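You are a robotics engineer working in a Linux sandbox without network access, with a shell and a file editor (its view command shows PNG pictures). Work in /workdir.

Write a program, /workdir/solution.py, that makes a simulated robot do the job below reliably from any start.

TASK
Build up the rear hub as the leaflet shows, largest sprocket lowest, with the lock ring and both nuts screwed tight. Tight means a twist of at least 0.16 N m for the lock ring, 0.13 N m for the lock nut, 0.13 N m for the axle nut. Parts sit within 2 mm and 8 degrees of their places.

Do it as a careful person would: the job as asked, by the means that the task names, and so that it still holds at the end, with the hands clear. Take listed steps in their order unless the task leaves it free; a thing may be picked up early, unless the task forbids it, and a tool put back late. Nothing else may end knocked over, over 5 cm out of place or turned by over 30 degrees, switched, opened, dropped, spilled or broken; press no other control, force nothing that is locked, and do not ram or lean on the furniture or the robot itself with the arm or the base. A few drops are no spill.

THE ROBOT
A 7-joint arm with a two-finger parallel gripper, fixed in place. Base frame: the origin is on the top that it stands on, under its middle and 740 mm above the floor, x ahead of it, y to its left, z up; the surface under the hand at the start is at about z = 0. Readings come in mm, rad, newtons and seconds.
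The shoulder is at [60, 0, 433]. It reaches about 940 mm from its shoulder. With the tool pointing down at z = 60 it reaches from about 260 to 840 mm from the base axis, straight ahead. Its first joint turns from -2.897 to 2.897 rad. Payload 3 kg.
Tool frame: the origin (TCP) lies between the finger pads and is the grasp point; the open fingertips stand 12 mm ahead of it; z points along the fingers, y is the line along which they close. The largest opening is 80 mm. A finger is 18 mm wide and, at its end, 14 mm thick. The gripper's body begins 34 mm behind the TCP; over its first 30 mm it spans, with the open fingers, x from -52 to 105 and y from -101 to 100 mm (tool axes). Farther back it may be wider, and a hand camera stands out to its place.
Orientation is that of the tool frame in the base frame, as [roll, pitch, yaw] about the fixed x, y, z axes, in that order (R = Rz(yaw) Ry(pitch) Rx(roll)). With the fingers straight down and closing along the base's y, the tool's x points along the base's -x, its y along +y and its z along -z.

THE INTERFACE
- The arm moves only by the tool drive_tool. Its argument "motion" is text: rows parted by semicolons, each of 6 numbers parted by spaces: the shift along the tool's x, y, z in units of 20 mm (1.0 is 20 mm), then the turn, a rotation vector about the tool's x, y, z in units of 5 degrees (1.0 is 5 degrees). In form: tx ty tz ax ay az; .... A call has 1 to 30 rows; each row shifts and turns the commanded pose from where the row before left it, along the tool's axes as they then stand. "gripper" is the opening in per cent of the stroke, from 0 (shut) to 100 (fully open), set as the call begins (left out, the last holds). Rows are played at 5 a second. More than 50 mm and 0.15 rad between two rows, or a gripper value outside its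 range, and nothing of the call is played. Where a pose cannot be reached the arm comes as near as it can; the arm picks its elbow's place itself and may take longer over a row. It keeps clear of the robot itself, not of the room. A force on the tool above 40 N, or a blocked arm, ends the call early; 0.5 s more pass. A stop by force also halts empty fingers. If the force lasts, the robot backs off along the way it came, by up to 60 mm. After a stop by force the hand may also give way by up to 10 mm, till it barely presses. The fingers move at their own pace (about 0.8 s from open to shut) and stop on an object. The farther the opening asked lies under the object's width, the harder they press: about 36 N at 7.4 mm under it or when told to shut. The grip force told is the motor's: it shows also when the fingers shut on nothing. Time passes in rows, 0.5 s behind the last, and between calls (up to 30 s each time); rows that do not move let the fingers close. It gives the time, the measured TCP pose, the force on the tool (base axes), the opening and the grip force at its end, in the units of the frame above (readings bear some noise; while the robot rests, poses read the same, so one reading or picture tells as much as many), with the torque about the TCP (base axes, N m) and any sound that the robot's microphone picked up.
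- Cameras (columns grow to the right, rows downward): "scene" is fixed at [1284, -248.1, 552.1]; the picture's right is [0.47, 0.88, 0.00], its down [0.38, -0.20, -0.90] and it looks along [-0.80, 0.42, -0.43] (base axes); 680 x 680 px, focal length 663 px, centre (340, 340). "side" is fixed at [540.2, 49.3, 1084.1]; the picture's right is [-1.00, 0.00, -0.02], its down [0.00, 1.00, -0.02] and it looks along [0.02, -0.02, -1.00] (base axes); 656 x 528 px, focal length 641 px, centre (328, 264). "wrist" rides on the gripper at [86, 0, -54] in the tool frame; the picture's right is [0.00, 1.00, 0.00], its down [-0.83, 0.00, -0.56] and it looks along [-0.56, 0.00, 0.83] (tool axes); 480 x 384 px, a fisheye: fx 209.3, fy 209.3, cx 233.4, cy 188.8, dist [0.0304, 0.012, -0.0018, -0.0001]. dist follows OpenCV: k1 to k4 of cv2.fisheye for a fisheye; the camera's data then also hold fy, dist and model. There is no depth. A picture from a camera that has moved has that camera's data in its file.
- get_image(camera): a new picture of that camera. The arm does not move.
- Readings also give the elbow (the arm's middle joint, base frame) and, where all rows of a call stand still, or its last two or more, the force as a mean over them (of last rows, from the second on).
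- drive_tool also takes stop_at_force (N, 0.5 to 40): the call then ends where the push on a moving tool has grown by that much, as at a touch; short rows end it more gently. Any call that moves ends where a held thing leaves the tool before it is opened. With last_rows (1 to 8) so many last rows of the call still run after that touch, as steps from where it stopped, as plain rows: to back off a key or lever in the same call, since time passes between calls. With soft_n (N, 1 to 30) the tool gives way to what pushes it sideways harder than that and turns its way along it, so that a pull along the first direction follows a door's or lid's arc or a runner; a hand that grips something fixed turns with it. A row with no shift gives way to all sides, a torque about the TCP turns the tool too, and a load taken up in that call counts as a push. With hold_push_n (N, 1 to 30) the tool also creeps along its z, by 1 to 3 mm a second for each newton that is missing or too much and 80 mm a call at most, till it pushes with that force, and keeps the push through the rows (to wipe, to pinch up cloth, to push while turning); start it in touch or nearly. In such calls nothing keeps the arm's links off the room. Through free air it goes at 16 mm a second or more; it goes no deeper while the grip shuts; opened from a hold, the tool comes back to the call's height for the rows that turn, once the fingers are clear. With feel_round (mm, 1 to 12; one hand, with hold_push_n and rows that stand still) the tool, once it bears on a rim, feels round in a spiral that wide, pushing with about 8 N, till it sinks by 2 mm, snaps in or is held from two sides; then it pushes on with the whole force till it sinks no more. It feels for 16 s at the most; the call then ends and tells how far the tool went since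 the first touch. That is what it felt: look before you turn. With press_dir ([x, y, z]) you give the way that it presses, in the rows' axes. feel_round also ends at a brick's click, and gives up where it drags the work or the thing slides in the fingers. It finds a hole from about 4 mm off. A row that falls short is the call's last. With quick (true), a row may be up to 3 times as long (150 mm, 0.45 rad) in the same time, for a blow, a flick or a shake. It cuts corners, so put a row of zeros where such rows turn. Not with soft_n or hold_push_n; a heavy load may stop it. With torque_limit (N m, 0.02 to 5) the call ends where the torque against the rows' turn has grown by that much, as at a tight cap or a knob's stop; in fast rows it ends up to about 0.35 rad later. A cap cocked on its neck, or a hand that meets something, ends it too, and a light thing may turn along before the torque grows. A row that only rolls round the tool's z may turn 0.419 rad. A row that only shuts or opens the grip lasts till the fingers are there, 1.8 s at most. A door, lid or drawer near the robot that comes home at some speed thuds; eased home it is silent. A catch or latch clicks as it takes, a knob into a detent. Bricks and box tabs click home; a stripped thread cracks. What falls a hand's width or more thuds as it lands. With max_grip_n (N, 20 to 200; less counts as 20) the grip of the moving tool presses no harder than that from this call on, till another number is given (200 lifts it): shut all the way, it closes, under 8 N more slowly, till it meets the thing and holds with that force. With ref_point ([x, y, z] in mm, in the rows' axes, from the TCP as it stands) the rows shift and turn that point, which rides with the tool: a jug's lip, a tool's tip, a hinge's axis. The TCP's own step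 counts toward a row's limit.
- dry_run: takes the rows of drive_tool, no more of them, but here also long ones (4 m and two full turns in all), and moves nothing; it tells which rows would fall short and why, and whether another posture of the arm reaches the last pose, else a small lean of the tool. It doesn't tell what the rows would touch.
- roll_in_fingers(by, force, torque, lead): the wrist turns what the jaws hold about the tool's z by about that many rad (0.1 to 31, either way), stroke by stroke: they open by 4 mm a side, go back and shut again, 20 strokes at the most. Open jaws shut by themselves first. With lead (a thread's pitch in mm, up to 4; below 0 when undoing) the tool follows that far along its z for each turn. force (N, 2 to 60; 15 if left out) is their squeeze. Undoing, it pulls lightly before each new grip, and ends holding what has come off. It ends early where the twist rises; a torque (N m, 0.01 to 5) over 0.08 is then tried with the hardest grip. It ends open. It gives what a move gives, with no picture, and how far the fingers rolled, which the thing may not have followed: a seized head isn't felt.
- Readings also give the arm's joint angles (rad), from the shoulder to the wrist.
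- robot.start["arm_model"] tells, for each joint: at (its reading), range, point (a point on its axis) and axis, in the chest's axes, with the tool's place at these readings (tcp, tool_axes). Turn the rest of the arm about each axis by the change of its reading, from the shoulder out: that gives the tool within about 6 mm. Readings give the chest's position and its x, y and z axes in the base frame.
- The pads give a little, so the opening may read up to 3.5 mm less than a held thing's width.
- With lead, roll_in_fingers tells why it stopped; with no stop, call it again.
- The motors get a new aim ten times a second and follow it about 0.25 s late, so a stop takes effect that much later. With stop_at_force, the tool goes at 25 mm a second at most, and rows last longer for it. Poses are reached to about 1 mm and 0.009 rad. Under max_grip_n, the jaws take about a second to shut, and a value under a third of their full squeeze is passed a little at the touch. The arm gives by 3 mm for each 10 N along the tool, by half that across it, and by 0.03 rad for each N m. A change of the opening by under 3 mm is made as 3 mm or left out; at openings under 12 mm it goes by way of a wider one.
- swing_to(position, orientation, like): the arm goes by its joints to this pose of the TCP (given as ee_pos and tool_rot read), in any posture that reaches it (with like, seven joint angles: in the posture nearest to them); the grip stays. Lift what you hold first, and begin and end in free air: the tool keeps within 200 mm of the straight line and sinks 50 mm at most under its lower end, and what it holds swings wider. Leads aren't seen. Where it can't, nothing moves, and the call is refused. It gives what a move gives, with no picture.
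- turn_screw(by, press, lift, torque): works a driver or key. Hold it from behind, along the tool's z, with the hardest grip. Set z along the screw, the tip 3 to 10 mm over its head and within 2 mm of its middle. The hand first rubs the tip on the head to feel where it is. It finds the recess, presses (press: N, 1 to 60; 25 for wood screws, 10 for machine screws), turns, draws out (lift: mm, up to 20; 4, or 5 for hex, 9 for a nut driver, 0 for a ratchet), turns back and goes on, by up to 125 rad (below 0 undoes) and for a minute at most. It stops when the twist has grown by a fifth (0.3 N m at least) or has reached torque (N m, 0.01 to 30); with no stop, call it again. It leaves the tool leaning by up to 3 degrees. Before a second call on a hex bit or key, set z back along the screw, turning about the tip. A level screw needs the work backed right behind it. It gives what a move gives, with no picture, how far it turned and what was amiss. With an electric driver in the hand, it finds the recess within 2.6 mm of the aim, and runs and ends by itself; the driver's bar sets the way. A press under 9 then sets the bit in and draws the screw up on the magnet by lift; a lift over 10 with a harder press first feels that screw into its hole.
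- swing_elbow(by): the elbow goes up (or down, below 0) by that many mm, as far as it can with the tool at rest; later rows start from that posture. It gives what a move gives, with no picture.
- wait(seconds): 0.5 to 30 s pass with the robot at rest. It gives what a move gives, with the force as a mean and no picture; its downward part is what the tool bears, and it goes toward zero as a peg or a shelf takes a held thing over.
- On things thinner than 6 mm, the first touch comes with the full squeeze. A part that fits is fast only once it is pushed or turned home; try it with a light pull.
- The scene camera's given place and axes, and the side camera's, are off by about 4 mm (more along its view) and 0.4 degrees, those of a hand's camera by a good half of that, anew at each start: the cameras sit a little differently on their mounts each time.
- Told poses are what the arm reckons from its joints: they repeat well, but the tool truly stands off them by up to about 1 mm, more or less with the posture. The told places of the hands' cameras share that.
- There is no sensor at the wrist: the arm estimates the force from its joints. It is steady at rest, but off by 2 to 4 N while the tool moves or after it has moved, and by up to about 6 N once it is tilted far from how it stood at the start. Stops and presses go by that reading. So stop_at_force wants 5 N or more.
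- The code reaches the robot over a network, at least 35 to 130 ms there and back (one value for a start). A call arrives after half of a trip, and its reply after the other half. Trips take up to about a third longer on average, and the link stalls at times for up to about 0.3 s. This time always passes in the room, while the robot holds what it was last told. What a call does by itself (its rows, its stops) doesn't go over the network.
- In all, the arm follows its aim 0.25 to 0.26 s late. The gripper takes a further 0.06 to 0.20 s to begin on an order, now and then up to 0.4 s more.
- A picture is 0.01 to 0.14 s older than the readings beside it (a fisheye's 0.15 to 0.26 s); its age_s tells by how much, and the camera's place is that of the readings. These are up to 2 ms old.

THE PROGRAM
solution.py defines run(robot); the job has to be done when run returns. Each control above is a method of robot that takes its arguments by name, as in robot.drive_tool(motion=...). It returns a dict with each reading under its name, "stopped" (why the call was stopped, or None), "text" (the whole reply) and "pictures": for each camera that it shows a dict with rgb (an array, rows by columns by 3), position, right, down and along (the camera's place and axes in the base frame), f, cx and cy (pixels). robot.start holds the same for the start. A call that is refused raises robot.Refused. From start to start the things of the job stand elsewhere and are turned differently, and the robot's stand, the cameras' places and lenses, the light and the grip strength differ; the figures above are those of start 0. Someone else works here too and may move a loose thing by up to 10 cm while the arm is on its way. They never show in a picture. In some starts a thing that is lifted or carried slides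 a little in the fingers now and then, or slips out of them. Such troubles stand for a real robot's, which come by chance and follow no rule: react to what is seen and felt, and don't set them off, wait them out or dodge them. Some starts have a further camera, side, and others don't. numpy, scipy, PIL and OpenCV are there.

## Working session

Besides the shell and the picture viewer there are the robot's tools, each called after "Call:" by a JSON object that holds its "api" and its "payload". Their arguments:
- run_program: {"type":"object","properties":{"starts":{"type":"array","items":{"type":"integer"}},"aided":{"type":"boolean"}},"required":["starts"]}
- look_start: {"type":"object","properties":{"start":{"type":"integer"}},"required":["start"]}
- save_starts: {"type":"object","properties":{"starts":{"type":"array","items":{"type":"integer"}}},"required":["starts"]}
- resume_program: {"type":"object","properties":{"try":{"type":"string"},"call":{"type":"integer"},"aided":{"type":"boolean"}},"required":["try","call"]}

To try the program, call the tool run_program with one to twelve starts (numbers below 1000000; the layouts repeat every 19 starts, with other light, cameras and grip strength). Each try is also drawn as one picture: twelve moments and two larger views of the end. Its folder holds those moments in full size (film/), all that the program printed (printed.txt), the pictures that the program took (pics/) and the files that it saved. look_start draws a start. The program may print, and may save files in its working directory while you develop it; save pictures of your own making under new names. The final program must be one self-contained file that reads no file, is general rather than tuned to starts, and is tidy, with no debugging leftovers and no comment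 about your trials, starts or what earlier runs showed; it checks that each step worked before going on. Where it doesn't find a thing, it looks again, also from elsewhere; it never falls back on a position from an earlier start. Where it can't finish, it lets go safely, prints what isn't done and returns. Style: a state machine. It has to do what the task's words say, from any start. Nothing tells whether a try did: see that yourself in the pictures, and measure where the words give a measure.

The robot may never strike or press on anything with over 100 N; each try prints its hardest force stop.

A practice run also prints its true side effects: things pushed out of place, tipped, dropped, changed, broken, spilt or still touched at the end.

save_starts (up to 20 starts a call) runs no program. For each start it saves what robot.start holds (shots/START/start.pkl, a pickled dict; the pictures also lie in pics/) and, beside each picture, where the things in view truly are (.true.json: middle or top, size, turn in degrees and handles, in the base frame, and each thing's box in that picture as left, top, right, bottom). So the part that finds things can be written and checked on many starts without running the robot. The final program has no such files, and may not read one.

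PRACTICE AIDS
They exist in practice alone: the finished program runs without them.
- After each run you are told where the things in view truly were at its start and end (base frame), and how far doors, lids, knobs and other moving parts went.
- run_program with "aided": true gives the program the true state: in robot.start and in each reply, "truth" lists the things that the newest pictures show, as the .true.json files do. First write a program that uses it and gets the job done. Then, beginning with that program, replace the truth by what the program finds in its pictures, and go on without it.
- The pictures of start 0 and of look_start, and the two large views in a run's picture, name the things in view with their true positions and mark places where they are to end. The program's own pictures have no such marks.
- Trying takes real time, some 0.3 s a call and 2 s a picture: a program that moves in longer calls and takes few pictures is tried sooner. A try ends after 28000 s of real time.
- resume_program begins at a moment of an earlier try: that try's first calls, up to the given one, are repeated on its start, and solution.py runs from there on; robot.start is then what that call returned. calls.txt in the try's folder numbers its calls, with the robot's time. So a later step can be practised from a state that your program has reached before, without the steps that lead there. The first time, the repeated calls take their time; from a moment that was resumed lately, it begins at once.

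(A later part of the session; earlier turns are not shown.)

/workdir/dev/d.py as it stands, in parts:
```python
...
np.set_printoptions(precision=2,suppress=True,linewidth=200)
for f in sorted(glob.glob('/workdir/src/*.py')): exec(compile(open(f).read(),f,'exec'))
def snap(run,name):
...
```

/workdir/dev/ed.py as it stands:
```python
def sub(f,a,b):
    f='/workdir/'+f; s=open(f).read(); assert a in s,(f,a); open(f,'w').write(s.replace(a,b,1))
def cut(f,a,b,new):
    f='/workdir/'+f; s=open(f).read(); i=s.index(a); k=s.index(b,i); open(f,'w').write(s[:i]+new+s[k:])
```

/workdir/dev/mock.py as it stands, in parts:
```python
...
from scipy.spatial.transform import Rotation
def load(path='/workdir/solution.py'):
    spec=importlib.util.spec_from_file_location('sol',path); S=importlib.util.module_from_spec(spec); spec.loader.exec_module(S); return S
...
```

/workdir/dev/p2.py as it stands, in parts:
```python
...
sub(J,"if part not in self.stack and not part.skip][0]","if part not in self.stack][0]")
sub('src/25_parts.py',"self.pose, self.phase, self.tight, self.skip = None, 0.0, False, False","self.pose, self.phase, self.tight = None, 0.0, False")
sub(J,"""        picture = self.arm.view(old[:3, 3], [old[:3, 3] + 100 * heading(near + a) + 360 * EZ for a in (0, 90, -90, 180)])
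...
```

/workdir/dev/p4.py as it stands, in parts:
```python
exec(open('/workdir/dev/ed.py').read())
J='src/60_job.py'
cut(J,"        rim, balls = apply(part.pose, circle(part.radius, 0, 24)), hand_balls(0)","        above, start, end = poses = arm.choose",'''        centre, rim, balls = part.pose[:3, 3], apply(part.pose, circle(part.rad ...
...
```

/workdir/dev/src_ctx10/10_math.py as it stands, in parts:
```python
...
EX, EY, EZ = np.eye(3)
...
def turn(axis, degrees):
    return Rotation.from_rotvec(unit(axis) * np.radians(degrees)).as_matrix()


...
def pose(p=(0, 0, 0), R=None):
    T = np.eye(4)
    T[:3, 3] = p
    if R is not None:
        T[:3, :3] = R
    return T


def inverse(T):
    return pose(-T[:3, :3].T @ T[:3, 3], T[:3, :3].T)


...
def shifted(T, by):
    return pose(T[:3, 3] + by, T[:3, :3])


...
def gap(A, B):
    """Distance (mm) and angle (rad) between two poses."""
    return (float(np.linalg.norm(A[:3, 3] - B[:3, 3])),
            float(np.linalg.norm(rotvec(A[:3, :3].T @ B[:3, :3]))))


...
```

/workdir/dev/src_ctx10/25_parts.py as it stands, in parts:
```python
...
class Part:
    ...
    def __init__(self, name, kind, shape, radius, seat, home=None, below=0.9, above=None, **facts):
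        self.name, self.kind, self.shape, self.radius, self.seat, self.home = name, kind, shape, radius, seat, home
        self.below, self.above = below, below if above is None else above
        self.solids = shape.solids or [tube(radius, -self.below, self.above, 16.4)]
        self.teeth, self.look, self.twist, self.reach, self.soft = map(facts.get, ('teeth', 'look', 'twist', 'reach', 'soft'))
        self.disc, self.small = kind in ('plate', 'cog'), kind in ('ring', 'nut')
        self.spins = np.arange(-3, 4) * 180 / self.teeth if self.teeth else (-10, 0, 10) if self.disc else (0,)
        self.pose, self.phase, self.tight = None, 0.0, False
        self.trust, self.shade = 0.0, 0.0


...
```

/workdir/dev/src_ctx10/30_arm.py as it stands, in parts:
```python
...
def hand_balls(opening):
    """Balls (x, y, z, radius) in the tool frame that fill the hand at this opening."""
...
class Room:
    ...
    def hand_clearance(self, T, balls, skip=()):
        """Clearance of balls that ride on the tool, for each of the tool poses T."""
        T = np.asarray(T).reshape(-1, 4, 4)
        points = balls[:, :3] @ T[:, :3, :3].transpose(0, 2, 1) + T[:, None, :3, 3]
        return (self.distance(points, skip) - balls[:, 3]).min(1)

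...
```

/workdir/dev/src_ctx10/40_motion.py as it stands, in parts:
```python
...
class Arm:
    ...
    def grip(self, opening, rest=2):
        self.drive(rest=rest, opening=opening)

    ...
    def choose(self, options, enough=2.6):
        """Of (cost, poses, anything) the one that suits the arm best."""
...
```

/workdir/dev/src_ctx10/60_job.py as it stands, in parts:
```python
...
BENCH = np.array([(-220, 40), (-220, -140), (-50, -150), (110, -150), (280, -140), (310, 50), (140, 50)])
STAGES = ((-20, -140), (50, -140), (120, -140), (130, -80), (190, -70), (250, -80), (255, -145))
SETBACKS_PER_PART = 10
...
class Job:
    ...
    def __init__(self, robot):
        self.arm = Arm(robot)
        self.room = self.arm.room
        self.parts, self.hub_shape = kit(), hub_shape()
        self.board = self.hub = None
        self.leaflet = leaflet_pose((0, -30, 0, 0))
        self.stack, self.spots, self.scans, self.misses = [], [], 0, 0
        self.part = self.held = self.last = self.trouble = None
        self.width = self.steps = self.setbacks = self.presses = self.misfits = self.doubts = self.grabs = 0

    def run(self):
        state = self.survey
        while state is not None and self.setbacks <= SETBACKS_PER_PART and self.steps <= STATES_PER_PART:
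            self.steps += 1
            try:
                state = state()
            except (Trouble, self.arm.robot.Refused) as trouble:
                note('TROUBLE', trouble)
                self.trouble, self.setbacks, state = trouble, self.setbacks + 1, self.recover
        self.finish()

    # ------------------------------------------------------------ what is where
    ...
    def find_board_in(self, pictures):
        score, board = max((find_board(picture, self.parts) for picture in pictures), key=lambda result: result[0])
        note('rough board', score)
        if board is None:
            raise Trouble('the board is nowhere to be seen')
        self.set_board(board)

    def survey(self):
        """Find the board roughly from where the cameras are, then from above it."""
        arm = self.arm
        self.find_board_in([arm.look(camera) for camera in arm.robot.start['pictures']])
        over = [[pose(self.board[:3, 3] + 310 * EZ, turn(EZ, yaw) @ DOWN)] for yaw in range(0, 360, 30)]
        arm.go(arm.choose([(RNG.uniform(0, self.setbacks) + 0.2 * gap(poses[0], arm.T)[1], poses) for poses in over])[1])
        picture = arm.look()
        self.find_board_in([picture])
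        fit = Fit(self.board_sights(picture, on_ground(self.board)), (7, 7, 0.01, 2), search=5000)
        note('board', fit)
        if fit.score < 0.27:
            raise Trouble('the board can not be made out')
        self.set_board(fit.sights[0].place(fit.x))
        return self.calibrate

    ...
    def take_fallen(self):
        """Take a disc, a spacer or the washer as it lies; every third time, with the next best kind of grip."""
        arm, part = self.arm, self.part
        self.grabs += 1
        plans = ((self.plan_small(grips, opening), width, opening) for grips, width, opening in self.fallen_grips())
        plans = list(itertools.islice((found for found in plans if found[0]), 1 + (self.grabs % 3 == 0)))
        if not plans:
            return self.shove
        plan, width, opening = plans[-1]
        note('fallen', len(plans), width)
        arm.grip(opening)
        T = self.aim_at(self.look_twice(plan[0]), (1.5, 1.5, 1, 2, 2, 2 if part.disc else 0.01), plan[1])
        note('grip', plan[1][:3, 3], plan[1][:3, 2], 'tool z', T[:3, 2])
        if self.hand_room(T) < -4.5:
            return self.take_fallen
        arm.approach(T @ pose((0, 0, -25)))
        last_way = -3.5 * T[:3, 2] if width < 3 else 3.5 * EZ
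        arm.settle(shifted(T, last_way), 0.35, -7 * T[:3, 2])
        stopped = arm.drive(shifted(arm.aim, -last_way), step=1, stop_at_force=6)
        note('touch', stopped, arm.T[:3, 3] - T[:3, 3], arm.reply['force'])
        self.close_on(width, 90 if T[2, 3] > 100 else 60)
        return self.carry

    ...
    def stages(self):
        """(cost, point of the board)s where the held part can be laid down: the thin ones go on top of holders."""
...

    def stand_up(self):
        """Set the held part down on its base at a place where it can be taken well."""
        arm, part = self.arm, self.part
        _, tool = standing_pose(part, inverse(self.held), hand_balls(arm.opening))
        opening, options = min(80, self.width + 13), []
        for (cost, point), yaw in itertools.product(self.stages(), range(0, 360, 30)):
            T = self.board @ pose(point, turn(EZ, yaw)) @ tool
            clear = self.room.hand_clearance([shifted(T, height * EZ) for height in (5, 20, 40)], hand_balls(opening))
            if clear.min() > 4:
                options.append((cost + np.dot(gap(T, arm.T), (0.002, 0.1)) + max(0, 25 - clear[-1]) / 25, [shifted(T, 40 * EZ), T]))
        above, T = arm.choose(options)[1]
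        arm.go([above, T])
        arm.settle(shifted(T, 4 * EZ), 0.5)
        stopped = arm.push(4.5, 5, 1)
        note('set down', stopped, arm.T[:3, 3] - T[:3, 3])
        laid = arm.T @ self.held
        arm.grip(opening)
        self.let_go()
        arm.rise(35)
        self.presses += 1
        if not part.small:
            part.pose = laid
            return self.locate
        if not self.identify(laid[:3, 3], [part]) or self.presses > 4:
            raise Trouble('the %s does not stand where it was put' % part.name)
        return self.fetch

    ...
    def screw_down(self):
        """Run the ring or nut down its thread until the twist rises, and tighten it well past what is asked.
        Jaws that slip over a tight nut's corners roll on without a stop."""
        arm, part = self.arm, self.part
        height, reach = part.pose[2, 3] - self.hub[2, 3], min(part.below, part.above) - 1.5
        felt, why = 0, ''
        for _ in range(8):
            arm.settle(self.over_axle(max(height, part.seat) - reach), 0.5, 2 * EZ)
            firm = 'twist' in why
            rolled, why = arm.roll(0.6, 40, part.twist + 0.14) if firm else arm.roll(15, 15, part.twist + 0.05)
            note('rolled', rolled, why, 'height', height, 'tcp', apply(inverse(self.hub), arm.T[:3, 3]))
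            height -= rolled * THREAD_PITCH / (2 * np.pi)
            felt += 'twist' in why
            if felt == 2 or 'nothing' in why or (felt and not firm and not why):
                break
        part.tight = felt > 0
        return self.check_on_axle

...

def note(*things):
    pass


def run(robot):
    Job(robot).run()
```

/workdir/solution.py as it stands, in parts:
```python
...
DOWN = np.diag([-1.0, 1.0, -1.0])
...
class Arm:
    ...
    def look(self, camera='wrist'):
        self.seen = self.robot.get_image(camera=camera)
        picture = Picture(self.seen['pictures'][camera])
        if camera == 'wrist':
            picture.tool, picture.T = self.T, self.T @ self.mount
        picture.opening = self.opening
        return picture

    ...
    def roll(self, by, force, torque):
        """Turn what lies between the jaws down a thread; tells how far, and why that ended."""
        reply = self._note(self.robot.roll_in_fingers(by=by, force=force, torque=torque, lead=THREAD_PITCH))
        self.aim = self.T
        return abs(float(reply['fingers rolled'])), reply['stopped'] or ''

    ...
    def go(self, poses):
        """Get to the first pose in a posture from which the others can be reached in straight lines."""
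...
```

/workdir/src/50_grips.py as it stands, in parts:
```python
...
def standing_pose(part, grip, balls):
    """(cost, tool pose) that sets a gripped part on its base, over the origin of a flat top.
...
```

View /workdir/v/m.png

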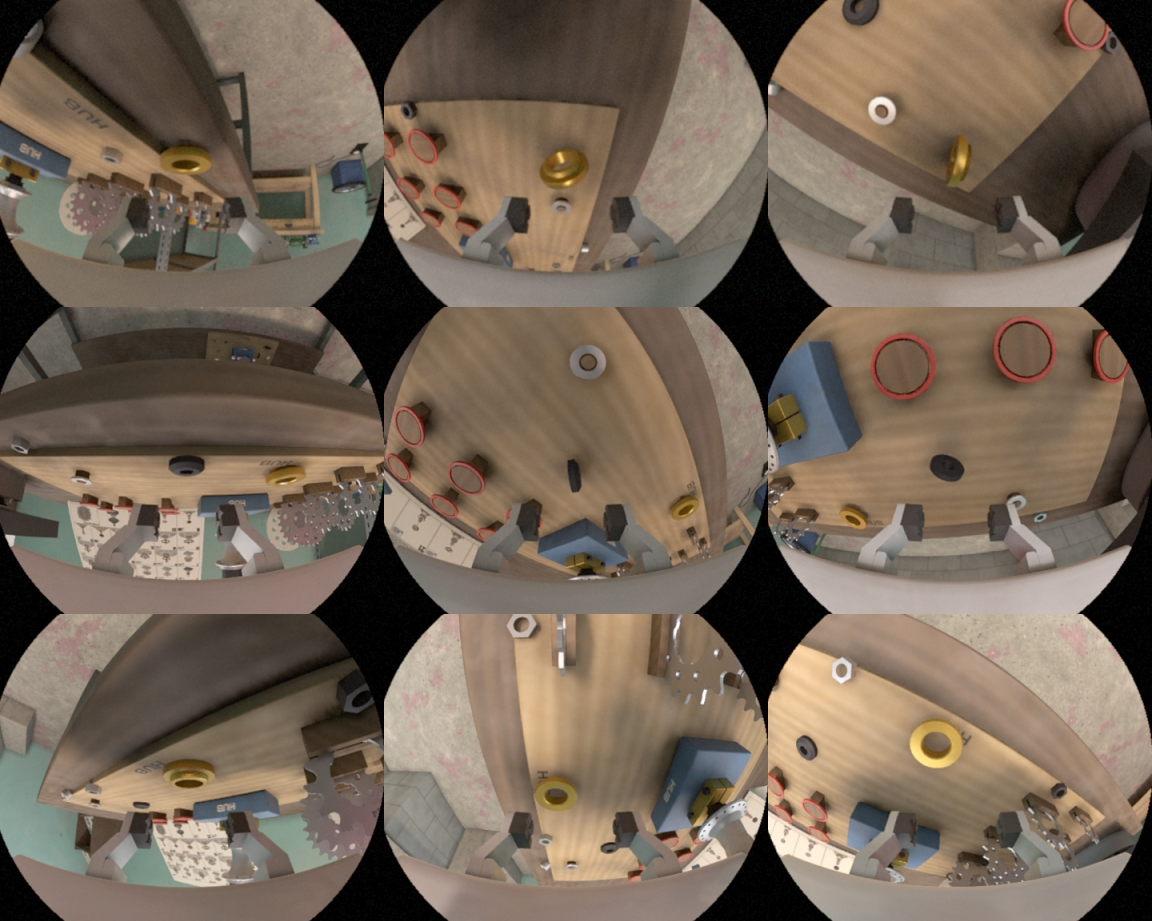

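```bash
cd /workdir && nproc && cat > /tmp/p.py <<'E'
exec(open('/workdir/dev/ed.py').read())
cut('src/60_job.py','    def stand_up(self):','        above, T = arm.choose(options)[1]','''    def stand_up(self):
        """Set the held part down at a place where it can be taken well; one that is stood on its rim must not roll off the bench."""
        arm, part = self.arm, self.part
        _, tool = standing_pose(part, inverse(self.held), hand_balls(arm.opening))
        opening, on_rim, options = min(80, self.width + 13), abs((tool @ self.held)[2, 2]) < 0.5, []
        for (cost, point), yaw in itertools.product(self.stages(), range(0, 360, 30)):
            T = self.board @ pose(point, turn(EZ, yaw)) @ tool
            clear = self.room.hand_clearance([shifted(T, height * EZ) for height in (5, 20, 40)], hand_balls(opening))
            cost += on_rim * (1.5 * abs(T[:3, 1] @ self.board[:3, 1]) - point[1] / 100)
            if clear.min() > 4:
                options.append((cost + np.dot(gap(T, arm.T), (0.002, 0.1)) + max(0, 25 - clear[-1]) / 25, [shifted(T, 40 * EZ), T]))
''')
sub('src/60_job.py','''        laid = arm.T @ self.held
        arm.grip(opening)
''','''        laid = arm.T @ self.held
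        if on_rim:
            arm.grip(self.width + 3, 8)
        arm.grip(opening)
''')
E
python /tmp/p.py && cat src/10_math.py src/20_camera.py src/22_fit.py src/27_find.py
```

```text
2
import functools
import itertools

import cv2
import numpy as np
from scipy import ndimage, optimize
from scipy.spatial.transform import Rotation

EX, EY, EZ = np.eye(3)
RNG = np.random.default_rng(1)


class Trouble(Exception):
    """A step did not work; the state machine decides what follows."""


# ---------------------------------------------------------------- geometry

def unit(v):
    v = np.asarray(v, float)
    return v / np.maximum(np.linalg.norm(v, axis=-1, keepdims=True), 1e-12)


def turn(axis, degrees):
    return Rotation.from_rotvec(unit(axis) * np.radians(degrees)).as_matrix()


def rotvec(R):
    return Rotation.from_matrix(R).as_rotvec()


def rotmat(v):
    return Rotation.from_rotvec(v).as_matrix()


DOWN = np.diag([-1.0, 1.0, -1.0])


def heading(degrees):
    a = np.radians(degrees)
    return np.stack([np.cos(a), np.sin(a), 0 * a], -1)


def angle_between(a, b):
    return float(np.degrees(np.arccos(np.clip(unit(a) @ unit(b), -1, 1))))


def axes(z, x=None):
    """A rotation with the given z axis and its x axis as near to x as can be."""
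    z = unit(z)
    if x is None:
        x = EX if abs(z[0]) < 0.9 else EY
    x = unit(x - z * (z @ x))
    return np.column_stack([x, np.cross(z, x), z])


def pose(p=(0, 0, 0), R=None):
    T = np.eye(4)
    T[:3, 3] = p
    if R is not None:
        T[:3, :3] = R
    return T


def inverse(T):
    return pose(-T[:3, :3].T @ T[:3, 3], T[:3, :3].T)


def apply(T, points):
    return np.asarray(points, float) @ T[:3, :3].T + T[:3, 3]


def shifted(T, by):
    return pose(T[:3, 3] + by, T[:3, :3])


def turned(T, axis, degrees):
    return T @ pose(R=turn(axis, degrees))


def levelled(T):
    """The pose, tipped so that its x axis lies about level."""
    return pose(T[:3, 3], rotmat(np.cross(T[:3, 0], unit(T[:3, 0] * (1, 1, 0)))) @ T[:3, :3])


def between(A, B, share):
    """The pose that lies this share of the way from A to B."""
    spin = rotvec(A[:3, :3].T @ B[:3, :3])
    return pose(A[:3, 3] + share * (B[:3, 3] - A[:3, 3]), A[:3, :3] @ rotmat(spin * share))


def gap(A, B):
    """Distance (mm) and angle (rad) between two poses."""
    return (float(np.linalg.norm(A[:3, 3] - B[:3, 3])),
            float(np.linalg.norm(rotvec(A[:3, :3].T @ B[:3, :3]))))


def circle(radius, z=0.0, count=36):
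    return heading(np.arange(count) * 360.0 / count) * radius + EZ * z



# ---------------------------------------------------------------- pictures

OPPONENTS = np.array([[0.33, 0.5, -0.25], [0.33, 0, 0.5], [0.33, -0.5, -0.25]], np.float32)


def camera_pose(data):
    u, _, vt = np.linalg.svd(np.column_stack([data['right'], data['down'], data['along']]))
    return pose(data['position'], u @ vt)


class Picture:
    """A camera picture with its lens and its pose in the base frame."""

    def __init__(self, data, T=None):
        self.rgb = np.asarray(data['rgb'], np.uint8)
        self.T = camera_pose(data) if T is None else T
        self.f = np.array([data['f'], data.get('fy') or data['f']], float)
        self.centre = np.array([data['cx'], data['cy']], float)
        self.dist = list(data['dist']) if data.get('model') == 'fisheye' else None
        self.tool = None

    @property
    def eye(self):
        return self.T[:3, 3]

    def _bend(self, angle):
        return angle * np.polyval(self.dist[::-1] + [1], angle ** 2)

    def project(self, points):
        X = (np.asarray(points, float) - self.eye) @ self.T[:3, :3]
        if self.dist is None:
            return X[..., :2] / np.maximum(X[..., 2:], 1e-3) * self.f + self.centre
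        r = np.linalg.norm(X[..., :2], axis=-1, keepdims=True) + 1e-9
        return X[..., :2] / r * self._bend(np.minimum(np.arctan2(r, X[..., 2:]), 1.6)) * self.f + self.centre

    def rays(self, pixels):
        xy = (np.asarray(pixels, float) - self.centre) / self.f
        r = np.linalg.norm(xy, axis=-1, keepdims=True) + 1e-9
        if self.dist is None:
            angle = np.arctan(r)
        else:
            table = np.linspace(0, 1.6, 400)
            angle = np.interp(r, self._bend(table), table)
        return np.concatenate([xy / r * np.sin(angle), np.cos(angle)], -1) @ self.T[:3, :3].T

    def at_height(self, pixels, z):
        rays = self.rays(pixels)
        return self.eye + rays * (z - self.eye[2]) / np.minimum(rays[..., 2:], -1e-3)

    def holds(self, pixels, border=4):
        """Whether the pixels lie within the picture and, for a fisheye, within its circle."""
        inside = ((pixels > border) & (pixels < np.array(self.rgb.shape[1::-1]) - border)).all(-1)
        if self.dist is None:
            return inside
        return inside & (np.linalg.norm((pixels - self.centre) / self.f, axis=-1) < 1.12)

    def sample(self, image, pixels):
        maps = np.asarray(pixels, np.float32)
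        return cv2.remap(image, maps[..., 0], maps[..., 1], cv2.INTER_CUBIC, borderMode=cv2.BORDER_REPLICATE)

    def gradients(self):
        """Colour gradients along the columns and rows, in units of the picture's grain."""
        image = cv2.GaussianBlur(self.rgb.astype(np.float32), (0, 0), 0.7) @ OPPONENTS
        both = [cv2.Scharr(image, -1, 1, 0), cv2.Scharr(image, -1, 0, 1)]
        lit = self.rgb.max(2) > 12
        grain = np.percentile(np.hypot(*both)[lit], 35, axis=0) if lit.any() else np.ones(3)
        return [g / np.maximum(grain, 0.35 * grain[0] + 1e-3).astype(np.float32) for g in both]

    def edges_across(self, pixels, normals, reach):
        """Offsets and strengths (0 to 1) of the clearest edges along each normal."""
        keep = 3 + reach // 3
        if not len(pixels):
            return np.zeros((0, keep)), np.zeros((0, keep))
        steps = np.arange(-reach - 0.5, reach + 0.6, 0.5)
        line = pixels[:, None] + normals[:, None] * steps[:, None]
        gx, gy = (self.sample(g, line) for g in self.gradients)
        nx, ny = normals[:, 0, None, None], normals[:, 1, None, None]
        across, along = ((gx * nx + gy * ny) ** 2).sum(2), ((gy * nx - gx * ny) ** 2).sum(2)
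        size = np.sqrt(across)
        before, middle, after = size[:, :-2], size[:, 1:-1], size[:, 2:]
        peak = (middle > before) & (middle >= after)
        offsets = steps[1:-1] + 0.25 * (before - after) / np.minimum(before - 2 * middle + after, -1e-6) * peak
        strength = (across / (across + 4 * along + 14))[:, 1:-1] * peak
        best = np.argsort(-strength, 1)[:, :keep]
        return np.take_along_axis(offsets, best, 1), np.take_along_axis(strength, best, 1)


# ---------------------------------------------------------------- shapes and their edges in pictures

class Solid:
    """A box (three half sizes) or a tube (radius, half height and bore)."""

    def __init__(self, T, half, bore=0.0):
        self.T, self.half, self.bore = T, np.array(half, float), bore
        self.back = inverse(T)

    def placed(self, T):
        return Solid(T @ self.T, self.half, self.bore)

    def distance(self, points):
        local = np.abs(points @ self.back[:3, :3].T.astype(points.dtype) + self.back[:3, 3].astype(points.dtype))
        if len(self.half) == 2:
            local = np.column_stack([np.hypot(local[:, 0], local[:, 1]), local[:, 2]])
        out = local - self.half.astype(points.dtype)
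        outside = np.maximum(out, 0)
        return np.sqrt(np.einsum('ij,ij->i', outside, outside)) + np.minimum(out.max(1), 0)

    def hides(self, points, eye, margin=0.0):
        """Whether the solid, grown by the margin, lies between each point and the eye."""
        a = apply(self.back, points)
        d = apply(self.back, eye) - a + 1e-9
        half = self.half + margin
        slabs = slice(2, 3) if len(half) == 2 else slice(0, 3)
        size = half[-1] if len(half) == 2 else half
        t = np.stack([(-size - a[:, slabs]) / d[:, slabs], (size - a[:, slabs]) / d[:, slabs]])
        low, high = np.maximum(t.min(0).max(1), 0), np.minimum(t.max(0).min(1), 1)
        if len(half) == 3:
            return low < high
        a, d = a[:, :2], d[:, :2]
        nearest = np.clip(-(a * d).sum(1) / (d * d).sum(1), low, high)
        radius = [np.linalg.norm(a + d * s[:, None], axis=1) for s in (nearest, low, high)]
        return (low < high) & (radius[0] < half[0]) & (np.maximum(radius[1], radius[2]) > self.bore - margin)


def tube(radius, low, high, bore=0.0):
    return Solid(pose((0, 0, (low + high) / 2)), (radius, (high - low) / 2), bore)


def box(low, high):
    return Solid(pose(np.add(low, high) / 2), np.subtract(high, low) / 2)


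def hidden(points, eye, solids, margin=0.0):
    out = np.zeros(len(points), bool)
    for solid in solids:
        out |= solid.hides(points, eye, margin)
    return out


class Shape:
    """The sharp edges and round walls of a thing, and the solids that fill it."""
    SPACING = 0.7

    def __init__(self, *solids):
        self.solids = list(solids)
        self.sharp = np.zeros((0, 4, 3))
        self.walls = []

    def _add(self, points, along, face, other_face):
        self.sharp = np.concatenate([self.sharp, np.stack(np.broadcast_arrays(points, along, face, other_face), 1)])

    def lathe(self, *profile):
        """A turned surface: (radius, height) points, with the material to the left of the way."""
        profile = np.array(profile, float)
        normals = unit(np.diff(profile, axis=0) @ [[0, -1], [1, 0]])
        for (r, z), before, after in zip(profile[1:], normals, normals[1:]):
            out = circle(1, 0, int(2 * np.pi * r / self.SPACING))
            self._add(out * r + EZ * z, np.cross(EZ, out), out * before[0] + EZ * before[1], out * after[0] + EZ * after[1])
        self.walls += [(a, b, n) for a, b, n in zip(profile, profile[1:], normals) if n[0] > 0.5]
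        return self

    def prism(self, outline, low, high, corners=False):
        """Upright walls on an outline, which runs anticlockwise round the material."""
        start = np.c_[np.asarray(outline, float)[:, :2], np.zeros(len(outline))]
        step = np.roll(start, -1, 0) - start
        length = np.linalg.norm(step, axis=1)
        ends = np.cumsum(length)
        s = np.arange(self.SPACING / 2, ends[-1], self.SPACING)
        i = np.searchsorted(ends, s)
        along = unit(step)
        out = np.cross(along, EZ)
        points = start[i] + along[i] * (s - ends[i] + length[i])[:, None]
        self._add(points + EZ * high, along[i], out[i], EZ)
        self._add(points + EZ * low, along[i], out[i], -EZ)
        if corners:
            heights = np.arange(low + self.SPACING, high, self.SPACING)[:, None] * EZ
            for corner, face, other_face in zip(start, out, np.roll(out, 1, 0)):
                self._add(corner + heights, EZ, face, other_face)
        return self

    def holes(self, count, ring, radius, low, high, first=0.0):
        for centre in circle(ring, 0, count) @ turn(EZ, first).T:
            self.prism(centre + circle(radius, 0, 24)[::-1], low, high)
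        return self

    def edges(self, eye):
        """Points and directions of the edges that face the eye, and which of them are outlines."""
        points, along = self.sharp[:, 0], self.sharp[:, 1]
        facing = (np.einsum('nfk,nk->nf', self.sharp[:, 2:], eye - points) > 0).sum(1)
        parts = [(points[facing > 0], along[facing > 0], facing[facing > 0] == 1)]
        far, bearing = np.hypot(*eye[:2]) + 1e-9, np.degrees(np.arctan2(eye[1], eye[0]))
        for a, b, n in self.walls:
            cosine = (n[0] * a[0] - n[1] * (eye[2] - a[1])) / (n[0] * far)
            share = np.arange(self.SPACING, np.linalg.norm(b - a), self.SPACING)[:, None] / np.linalg.norm(b - a)
            for side in (-1, 1) if abs(cosine) < 1 else ():
                out = heading(bearing + side * np.degrees(np.arccos(cosine)))
                p, q = out * a[0] + EZ * a[1], out * b[0] + EZ * b[1]
                parts.append((p + share * (q - p), np.tile(unit(q - p), (len(share), 1)), np.ones(len(share), bool)))
        points, along, outline = (np.concatenate(column) for column in zip(*parts))
        seen = ~hidden(points, eye, self.solids, -0.4)
        return points[seen], along[seen], outline[seen]


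def picture_hand(picture):
    """The solids of the hand that a wrist picture shows."""
    solids = [box((-24, -104, -80), (24, 104, -33))]
    for side in (-1, 1):
        for x, y0, y1, z0, z1 in ((9.5, 0, 15, -6, 12.5), (11, 3, 21, -14, -4), (11, 8, 28, -34, -12)):
            y = sorted((side * (picture.opening / 2 + y0), side * (picture.opening / 2 + y1)))
            solids.append(box((-x, y[0], z0), (x, y[1], z1)))
    return [solid.placed(picture.tool) for solid in solids]


class Sight:
    """A shape in a picture; place(x) is its pose for the parameters x."""

    def __init__(self, picture, shape, place, blockers=()):
        self.picture, self.shape, self.place = picture, shape, place
        self.blockers = list(blockers) + picture_hand(picture)

    def samples(self, x, most):
        """Visible edge points (shape frame), their pixels and the edges' normals there."""
        T, picture = self.place(x), self.picture
        points, along, outline = self.shape.edges(apply(np.linalg.inv(T), picture.eye))
        world = apply(T, points)
        pixels = picture.project(world)
        along = picture.project(apply(T, points + along * Shape.SPACING)) - pixels
        length = np.linalg.norm(along, axis=1) * picture.holds(pixels)
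        pitch = max(1.5, length.sum() / most)
        keep = np.flatnonzero(np.diff(np.cumsum(length) // pitch, prepend=0) > 0)
        keep = keep[~hidden(world[keep], picture.eye, self.blockers, 0.8)]
        return points[keep], pixels[keep], unit(along[keep]) @ [[0, 1], [-1, 0]], outline[keep]

    def measure(self, x, spread, reach, most):
        """How each edge point moves with the parameters, and the edges found across it."""
        points, pixels, normals, outline = self.samples(x, most)
        moves = [self.picture.project(apply(self.place(x + 0.01 * step), points)) - pixels for step in np.diag(spread)]
        slope = np.einsum('pnk,nk->np', moves, normals) / 0.01
        offsets, strength = self.picture.edges_across(pixels, normals, reach)
        return slope, offsets, strength, np.where(outline, 1.0, 0.6)


class Fit:
    """The parameters at which the sights' edges lie best on the pictures' edges.

    x are the parameters, error their uncertainty, score the share of the edges that was found and
    support the number of edge points that was found."""

    def __init__(self, sights, spread, x=None, search=1500, rounds=3, most=700):
        self.sights, self.spread, self.most = sights, np.array(spread, float), most
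        self.prior = np.zeros(len(spread)) if x is None else np.array(x, float)
        self.x = self.prior.copy()
        self.score, self.support, self.error = 0.0, 0.0, self.spread
        if search:
            self._search(search)
        for width in (1.3, 0.9, 0.7, 0.7)[-rounds - 1:]:
            found = self._measure(4)
            if len(found[0]) < 8:
                return
            self.x = self.x + self._climb(found, np.zeros(len(spread)), [width] * 4) * self.spread
        slope, offsets, strength, weight = self._measure(3)
        near = (strength * np.exp(-0.5 * (offsets / 0.7) ** 2)).max(1) * weight
        self.support, self.score = near.sum(), near.sum() / max(weight.sum(), 8)
        self.error = self.spread * np.sqrt(np.diag(np.linalg.inv(self._normal_matrix(slope, near))))

    def _measure(self, reach):
        found = [sight.measure(self.x, self.spread, reach, self.most) for sight in self.sights]
        return [np.concatenate(column) for column in zip(*found)]

    def _normal_matrix(self, slope, weight):
        return slope.T @ (slope * weight[:, None]) + np.eye(len(self.x))

    def _climb(self, found, step, widths):
        slope, offsets, strength, weight = found
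        rows = np.arange(len(slope))
        for width in widths:
            near = strength * np.exp(-0.5 * ((offsets - (slope @ step)[:, None]) / width) ** 2)
            best = near.argmax(1)
            w = near[rows, best] * weight
            pull = slope.T @ (w * offsets[rows, best]) - (self.x - self.prior) / self.spread
            step = np.linalg.solve(self._normal_matrix(slope, w), pull)
        return step

    def _search(self, count):
        slope = self._measure(2)[0]
        if len(slope) < 8:
            return
        swing = np.percentile(np.linalg.norm(slope, axis=1), 80)
        found = self._measure(int(np.clip(2.5 * swing + 2, 4, 24)))
        slope, offsets, strength, weight = (column[::1 + len(slope) // 300] for column in found)

        def merit(steps, width):
            misses = (offsets - (steps @ slope.T)[..., None]).astype(np.float32) / width
            return (strength * np.maximum(1 - misses * misses / 4, 0)).max(2) @ weight / weight.sum() - 0.004 * (steps ** 2).sum(1)

        steps = RNG.normal(0, 1, (count, len(self.x))) * RNG.uniform(0, 1, (count, 1)) ** 0.3
        width = float(np.clip(swing / 4, 0.9, 1.8))
        steps = steps[np.argsort(-merit(steps, width))[:12]]
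        steps = np.array([self._climb(found, step, np.linspace(width, 0.8, 6)) for step in steps])
        self.x = self.x + steps[np.argmax(merit(steps, 0.7))] * self.spread


# ---------------------------------------------------------------- finding things

def nudge(x):
    """A small change of pose: shifts in mm, then turns in degrees, about x, y and z."""
    return pose(x[:3], rotmat(np.radians(x[3:6])))


def on_ground(T):
    """The poses near T, by shifts and a turn about the upright."""
    return lambda x: T @ pose(x[:3], turn(EZ, x[3]))


def tints(rgb):
    """How much redder than green, and how much greener than blue, each pixel is (-1 to 1)."""
    r, g, b = np.moveaxis(np.asarray(rgb, np.float32) + 6, -1, 0)
    return (r - g) / (r + g), (g - b) / (g + b)


def top_view(picture, points):
    """The picture's colours at a grid of points, and where it shows them."""
    pixels = picture.project(points)
    shown = picture.holds(pixels) & ((points - picture.eye) @ picture.T[:3, 2] > 0)
    return picture.sample(picture.rgb, np.where(shown[..., None], pixels, 0)), shown


def disc_filter(image, radius, hole=0.0):
    span = np.arange(-int(radius) - 1, int(radius) + 2)
    r = np.hypot(*np.meshgrid(span, span))
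    kernel = np.clip(radius - r + 0.5, 0, 1) * (np.clip(r - hole + 0.5, 0, 1) if hole else 1)
    return cv2.filter2D(image.astype(np.float32), -1, (kernel / kernel.sum()).astype(np.float32))


def find_board(picture, parts):
    """(score, pose) of the board, from the six red spacers and the hub's blue block."""
    cell = 3.0
    grid = np.stack(np.meshgrid(np.arange(-500, 1100, cell), np.arange(-1000, 1000, cell), [27.0]), -1)[:, :, 0]
    rgb, shown = top_view(picture, grid)
    rg, gb = tints(rgb)
    red = np.clip(rg - gb, -0.1, 0.35) * shown
    ring = disc_filter(red, 22 / cell, 16 / cell) - np.maximum(disc_filter(red, 11 / cell), disc_filter(red, 36 / cell, 29 / cell))
    ring = ndimage.maximum_filter(np.clip(ring / 0.15, 0, 1), 3)
    blue = disc_filter(np.clip((-rg - 2 * gb) / 0.15, 0, 1) * (gb < 0.02) * shown, 45 / cell)
    spots = np.array([part.home[:3, 3] for part in parts if part.kind == 'spacer'])
    rows, columns = np.nonzero(blue > 0.1)
    best = (0.0, None)
    for yaw in np.arange(0, 360, 1.5) if len(rows) else ():
        steps = np.round(spots @ turn(EZ, yaw).T / cell).astype(int)
        score = 3 * blue[rows, columns] + sum(ring[(rows + dy) % len(ring), (columns + dx) % ring.shape[1]] for dx, dy, _ in steps)
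        i = score.argmax()
        if score[i] > best[0]:
            best = (score[i], pose(grid[rows[i], columns[i]] * (1, 1, 0), turn(EZ, yaw)))
    return best


def spot_maps(picture, grid, radii):
    """For each look, how much the picture shows such a thing at each point of a millimetre grid."""
    rgb, shown = top_view(picture, grid)
    rgb = cv2.GaussianBlur(rgb, (0, 0), 0.8)
    around = cv2.medianBlur(rgb, 61)
    redder, greener = np.subtract(tints(rgb), tints(around))
    lighter = np.log((rgb.sum(2) + 20.0) / (around.sum(2) + 20.0))
    greyer = np.hypot(*tints(around)) - np.hypot(*tints(rgb))
    evidence = {
        'gold': np.maximum((greener - 0.04) / 0.12, (lighter - 0.2) / 0.25),
        'red': (redder - greener - 0.05) / 0.15,
        'black': -lighter / 0.7 - 0.15 + np.clip(greyer / 0.25, -0.5, 0.4),
        'grey': np.maximum(lighter / 0.6, -lighter / 1.5) + greyer / 0.12 - 0.15}
    maps = {}
    for look, radius in radii.items():
        image = np.clip(evidence[look], 0, 1)
        maps[look] = disc_filter(image, radius, (0.8 if look == 'red' else 0.55) * radius) - 1.5 * disc_filter(image, 1.25 * radius + 9, 1.25 * radius + 3)
    return maps, np.clip(unit(picture.eye - grid)[..., 2] - 0.6, 0, 1) * shown


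def find_spots(pictures, blockers, board, radii):
    """(score, look, point) of the small things that the pictures show on the bench, the clearest first."""
    flat = np.stack(np.meshgrid(np.arange(-440.0, 480), np.arange(TABLE_EDGE, 220.0), [0.0]), -1)[:, :, 0]
    grid = apply(board, flat + EZ * (ndimage.uniform_filter(ground(flat), 21) + 7)[..., None])
    views = [spot_maps(picture, grid, radii) for picture in pictures]
    spots = []
    for look, radius in radii.items():
        best = np.max([maps[look] * (weight > 0) for maps, weight in views], 0)
        peaks = (best == ndimage.maximum_filter(best, int(1.5 * radius))) & (best > 0.2)
        points = grid[peaks]
        scores = np.array([ndimage.maximum_filter(maps[look], 7)[peaks] for maps, _ in views])
        weights = np.array([weight[peaks] * ~hidden(points, picture.eye, solids, 1.0)
                            for (_, weight), picture, solids in zip(views, pictures, blockers)])
        means = (scores * weights).sum(0) / (weights.sum(0) + 0.03)
        spots += [(score, look, point) for score, point in zip(means, points) if score > 0.15]
    return sorted(spots, key=lambda spot: -spot[0])


def side_shade(pictures, T):
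    """How light a nut's flats look beside the ground round it."""
    shades = []
    for picture in pictures:
        side = apply(T, circle(8.4, 0, 48))
        facing = np.argsort(((side - T[:3, 3]) * (side - picture.eye)).sum(1))[:16]
        flats, around = (np.median(picture.sample(picture.rgb, picture.project(points)[None]).mean(2))
                         for points in (side[facing], T[:3, 3] + circle(22, -3, 48)))
        shades.append(flats / max(around, 1))
    return float(np.mean(shades))


class DiscFinder:
    """Looks for poses in which a disc's face is of one colour, and its bore and surroundings of another."""

    def __init__(self, part, pictures, blockers):
        self.part, self.pictures, self.images = part, pictures, []
        radii = (max(part.radius - 8, 19.2), 19.2, part.radius + 2.5, 13.5)
        self.points = np.vstack([circle(radius, 0, 14) @ turn(EZ, 13 * i).T for i, radius in enumerate(radii)])
        for picture, solids in zip(pictures, blockers):
            rgb = cv2.GaussianBlur(picture.rgb, (0, 0), 0.7)
            redder, greener = tints(rgb)
            rows, columns = np.mgrid[:rgb.shape[0]:2, :rgb.shape[1]:2]
            pixels = np.c_[columns.ravel(), rows.ravel()]
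            shown = picture.holds(pixels) & ~hidden(picture.at_height(pixels, 30), picture.eye, solids, 1.0)
            shown = cv2.resize(shown.reshape(rows.shape).astype(np.float32), rgb.shape[1::-1])
            self.images.append(np.dstack([np.log(rgb.sum(2) + 20.0) / 0.3, redder / 0.045, greener / 0.06, shown]).astype(np.float32))

    def rate(self, centres, normals):
        x = unit(np.cross(normals, (0.6, 0.8, 0.0)))
        points = centres[:, None] + self.points[:, :1] * x[:, None] + self.points[:, 1:2] * np.cross(normals, x)[:, None]
        total, weight = 0.0, 0.5
        for picture, image in zip(self.pictures, self.images):
            pixels = picture.project(points).astype(np.float32)
            samples = cv2.remap(image, pixels, None, cv2.INTER_LINEAR).reshape(len(points), 2, -1, 4)
            colours, shown = samples[..., :3], samples[..., 3]
            mean = (colours[:, 0] * shown[:, 0, :, None]).sum(1) / (shown[:, 0].sum(1)[:, None] + 1e-3)
            unlike = 1 - np.exp(-0.5 * ((colours - mean[:, None, None]) ** 2).sum(3))
            face, around = ((unlike * shown).sum(2) / (shown.sum(2) + 1e-3)).T
            share = shown.mean(2).prod(1) * np.abs((unit(picture.eye - centres) * normals).sum(1))
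            total, weight = total + share * (around - face), weight + share
        return total / weight

    def search(self, centres, normals, count=5):
        """The best poses that these many guesses lead to."""
        scores = np.concatenate([self.rate(centres[i:i + 10000], normals[i:i + 10000]) for i in range(0, len(centres), 10000)])
        for keep, size in ((600, 7), (400, 5), (250, 4), (150, 3), (100, 2), (60, 1.5), (60, 1), (60, 0.7)):
            best = np.argsort(-scores)[:keep]
            noise = RNG.normal(0, size, (2, keep, 6000 // keep, 3))
            noise[:, :, 0] = 0
            centres, normals = centres[best, None] + noise[0], unit(normals[best, None] + noise[1] / self.part.radius)
            scores = self.rate(centres.reshape(-1, 3), normals.reshape(-1, 3)).reshape(keep, -1)
            fittest = np.arange(keep), scores.argmax(1)
            centres, normals, scores = centres[fittest], normals[fittest], scores[fittest]
        poses = []
        for i in np.argsort(-scores):
            if all(np.linalg.norm(centres[i] - T[:3, 3]) > 6 or abs(normals[i] @ T[:3, 2]) < 0.98 for T in poses):
                poses.append(pose(centres[i], axes(normals[i])))
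        return poses[:count]


def fallen_guesses(part, board, near, count=60000):
    """Centres and normals of poses in which a disc may have come to rest: many near a point, some in its slot."""
    tilts = np.radians(RNG.uniform(0, 1, count) ** 1.7 * 90)[:, None]
    normals = heading(RNG.uniform(0, 360, count)) * np.sin(tilts) + EZ * np.cos(tilts)
    centres = apply(inverse(board), near) + RNG.normal(0, 1, (count, 3)) * RNG.choice([35, 80, 200], (count, 1))
    centres[:, 2] = ground(centres) + 1 + part.radius * np.sin(tilts[:, 0]) + 17 * RNG.uniform(0, 1, count) ** 2
    scatter = RNG.normal(0, 1, (2, count // 20, 3))
    centres[::20] = part.home[:3, 3] + scatter[0] * (15, 4, 4)
    normals[::20] = unit(part.home[:3, 2] + 0.08 * scatter[1])
    return apply(board, centres), normals @ board[:3, :3].T


def slid_guesses(tool, held, count=30000):
    """Centres and normals of poses into which a part may have slid and tipped between the pads."""
    tips = Rotation.from_rotvec(np.radians(RNG.normal(0, (3, 22, 3), (count, 3))))
    return apply(tool, held[:3, 3] + RNG.normal(0, (8, 1.5, 8), (count, 3))), tips.apply(held[:3, 2]) @ tool[:3, :3].T
```

```bash
cd /workdir && ls runs/030_start*/ -d | head -3; r=$(ls -d runs/030_start* | head -1); ls $r | grep -v "^fit_\|^snap_\|^state_"; grep -n roll_in $r/calls.txt | cut -c1-300 | head; sed -n 20,26p $r/calls.txt | cut -c1-260; grep -n "roll_in_fingers\|rolled" $r/log.txt | cut -c1-420 | head -8; ls $r/pics | head -4; python -c "import pyflakes" ; grep -n "note(" src/*.py | grep -v "_note(" | wc -l; awk 'length>135' src/*.py | wc -l
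```

```text
runs/030_start112/
runs/030_start113/
runs/030_start114/
calls.txt
film
film.png
log.txt
pics
printed.txt
solution.py
675:675 1352.8 s roll_in_fingers
678:678 1391.5 s roll_in_fingers
680:680 1406.7 s roll_in_fingers
791:791 1652.1 s roll_in_fingers
793:793 1713.5 s roll_in_fingers
797:797 1754.5 s roll_in_fingers
799:799 1768.1 s roll_in_fingers
852:852 1896.9 s roll_in_fingers
854:854 1958.5 s roll_in_fingers
858:858 1999.4 s roll_in_fingers
20 30.1 s drive_tool
21 31.9 s drive_tool
22 33.7 s drive_tool
23 35.1 s drive_tool
24 36.7 s drive_tool
25 39.8 s drive_tool
26 41.1 s drive_tool
696:1298.1 c675     roll_in_fingers  [] t: 1352.8 
697:1352.8 c675 rolled 14.99  height 168.15 tcp [  0.57  -0.13 177.86] 
700:1356.4 c678     roll_in_fingers the twist at the wrist rose to the torque asked for [] t: 1391.5 
701:1391.5 c678 rolled 3.65 the twist at the wrist rose to the torque asked for height 165.77 tcp [ -0.24  -0.92 175.96] 
703:1393.3 c680     roll_in_fingers the twist at the wrist rose to the torque asked for [] t: 1406.7 
704:1406.7 c680 rolled 0.21 the twist at the wrist rose to the torque asked for height 165.19 tcp [  0.67   0.17 175.76] 
805:1593.7 c791     roll_in_fingers  [] t: 1652.1 
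806:1652.1 c791 rolled 14.99  height 197.88 tcp [  0.2    0.24 205.18] 
000_scene.json
000_scene.png
000_side.json
000_side.png
37
13Traceback (most recent call last):
  File "<string>", line 1, in <module>
    import pyflakes
ModuleNotFoundError: No module named 'pyflakes'
```

```bash
cd /workdir && cat > /tmp/p.py <<'E'
exec(open('/workdir/dev/ed.py').read())
J='src/60_job.py'
sub(J,"""        self.part = self.held = self.last = self.trouble = None
""","""        self.part = self.held = self.last = None
""")
sub(J,"""            except (Trouble, self.arm.robot.Refused) as trouble:
                note('TROUBLE', trouble)
                self.trouble, self.setbacks, state = trouble, self.setbacks + 1, self.recover
""","""            except self.mishaps as trouble:
                note('TROUBLE', trouble)
                print('Setback with the %s: %s.' % (self.part.name if self.part else 'board', str(trouble).split(';')[0]))
                self.setbacks, state = self.setbacks + 1, self.recover
""")
sub(J,"""        self.room = self.arm.room
        self.parts,""","""        self.room = self.arm.room
        self.mishaps = (Trouble, robot.Refused, ValueError, IndexError)
        self.parts,""")
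sub(J,"""            except (Trouble, self.arm.robot.Refused) as trouble:
                print('While ending: %s.' % trouble)
        missing = [part.name for part in self.parts if part not in self.stack]
        print('Not fitted: %s (%s).' % (', '.join(missing), self.trouble) if missing else 'The hub is built up.')
""","""            except self.mishaps as trouble:
                print('While ending: %s.' % trouble)
        missing = [part.name for part in self.parts if part not in self.stack]
        twists = ['%s %.2f N m' % (part.name, part.tight) for part in self.stack if part.twist]
        print('Not fitted: %s.' % ', '.join(missing) if missing else 'The hub is built up. Twists felt: %s.' % ', '.join(twists))
""")
sub(J,"""        felt, why = 0, ''
""","""        felt, why, part.tight = 0, '', 0.0
""")
sub(J,"""            rolled, why = arm.roll(0.6, 40, part.twist + 0.14) if firm else arm.roll(15, 15, part.twist + 0.05)
""","""            by, force, torque = (0.6, 40, part.twist + 0.14) if firm else (15, 15, part.twist + 0.05)
            rolled, why = arm.roll(by, force, torque)
""")
sub(J,"""            felt += 'twist' in why
            if felt == 2 or 'nothing' in why or (felt and not firm and not why):
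                break
        part.tight = felt > 0
""","""            if 'twist' in why:
                felt, part.tight = felt + 1, max(part.tight, torque)
            if felt == 2 or 'nothing' in why or (felt and not firm and not why):
                break
""")
sub('src/25_parts.py',"self.pose, self.phase, self.tight = None, 0.0, False","self.pose, self.phase, self.tight = None, 0.0, 0.0")
sub(J,"""        arm = self.arm
        self.find_board_in([arm.look(camera)""","""        arm = self.arm
        if self.setbacks and self.board is None:
            arm.go([pose(LOOKOUTS[self.setbacks % len(LOOKOUTS)], DOWN)])
        self.find_board_in([arm.look(camera)""")
sub(J,"STAGES = (","LOOKOUTS = ((380, 0, 400), (330, -250, 400), (330, 250, 400))\nSTAGES = (")
E
python /tmp/p.py && cat > dev/tidy.py <<'E'
"""src/*.py -> solution.py without the logging hooks."""
import ast, glob, re, sys
HEAD='''"""Builds up the rear hub as the leaflet shows.

The job is a state machine (class Job). It finds the board, the hub and each part by fitting their edges to wrist pictures,
threads the parts on in the leaflet's order, screws the lock ring and the nuts tight, and looks at each part on its seat
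before it goes on. A step that fails raises Trouble; the part is then looked for and taken anew.
Lengths are in mm, angles in degrees unless they say otherwise, and poses are 4 x 4 matrices.
"""
'''
s=''.join(open(f).read() for f in sorted(glob.glob('/workdir/src/*.py')))
s=s.replace('def note(*things):\n    pass\n\n\n','')
s=re.sub(r'(?m)^ *note\(.*\n','',s)
tree=ast.parse(s); lines=s.split('\n')
for fn in [n for n in ast.walk(tree) if isinstance(n,ast.FunctionDef)]:
    loads={n.id for n in ast.walk(fn) if isinstance(n,ast.Name) and isinstance(n.ctx,ast.Load)}
    for n in ast.walk(fn):
        if isinstance(n,ast.Name) and isinstance(n.ctx,ast.Store) and n.id not in loads and n.id!='_':
            if n.id=='stopped': lines[n.lineno-1]=lines[n.lineno-1].replace('stopped = ','')
            else: print('unused local',fn.name,n.id)
    for a in fn.args.args:
        if a.arg not in loads and a.arg!='self': print('unused arg',fn.name,a.arg)
s=HEAD+re.sub(r'\n{4,}','\n\n\n','\n'.join(lines))
tree=ast.parse(s)
names=[n.id for n in ast.walk(tree) if isinstance(n,ast.Name) and isinstance(n.ctx,ast.Load)]+[n.attr for n in ast.walk(tree) if isinstance(n,ast.Attribute) and isinstance(n.ctx,ast.Load)]
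for n in ast.walk(tree):
    if isinstance(n,(ast.FunctionDef,ast.ClassDef)) and n.name not in names and n.name not in('__init__','run'): print('unused def',n.name)
    if isinstance(n,ast.Attribute) and isinstance(n.ctx,ast.Store) and n.attr not in names: print('unused attr',n.attr)
    if isinstance(n,ast.alias) and (n.asname or n.name) not in names: print('unused import',n.name)
for n in tree.body:
    if isinstance(n,ast.Assign):
        for t in ast.walk(n.targets[0]):
            if isinstance(t,ast.Name) and t.id not in names: print('unused global',t.id)
open(sys.argv[1] if len(sys.argv)>1 else '/workdir/solution.py','w').write(s)
print(len(s.split('\n')),'lines; longest',max(map(len,s.split('\n'))))
E
python dev/tidy.py && grep -n "note\b" solution.py; grep -n "\.error\|\.seen\|is_borne\|\.fit\b" solution.py
```

```text
unused arg diameter_grip part
unused local find_board_in score
unused import optimize
2440 lines; longest 155
951:        self._note(robot.start)
956:    def _note(self, reply):
990:            reply = self._note(self.robot.drive_tool(
1050:        self._note(self.robot.drive_tool(motion='0 0 0 0 0 0; 0 0 0 0 0 0', hold_push_n=6, feel_round=radius, press_dir=down.tolist()))
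1055:        reply = self._note(self.robot.roll_in_fingers(by=by, force=force, torque=torque, lead=THREAD_PITCH))
1093:                reply = self._note(self.robot.swing_to(
1479:        """Look down on the bench and note where small things lie."""
362:        self.score, self.support, self.error = 0.0, 0.0, self.spread
373:        self.error = self.spread * np.sqrt(np.diag(np.linalg.inv(self._normal_matrix(slope, near))))
967:        self.seen = self.robot.get_image(camera=camera)
968:        picture = Picture(self.seen['pictures'][camera])
1524:    def is_borne(self, part, T):
1540:            return fit.score * min(1, fit.support / 70) * (1 if self.is_borne(part, found) else 0.75), found, fit
```

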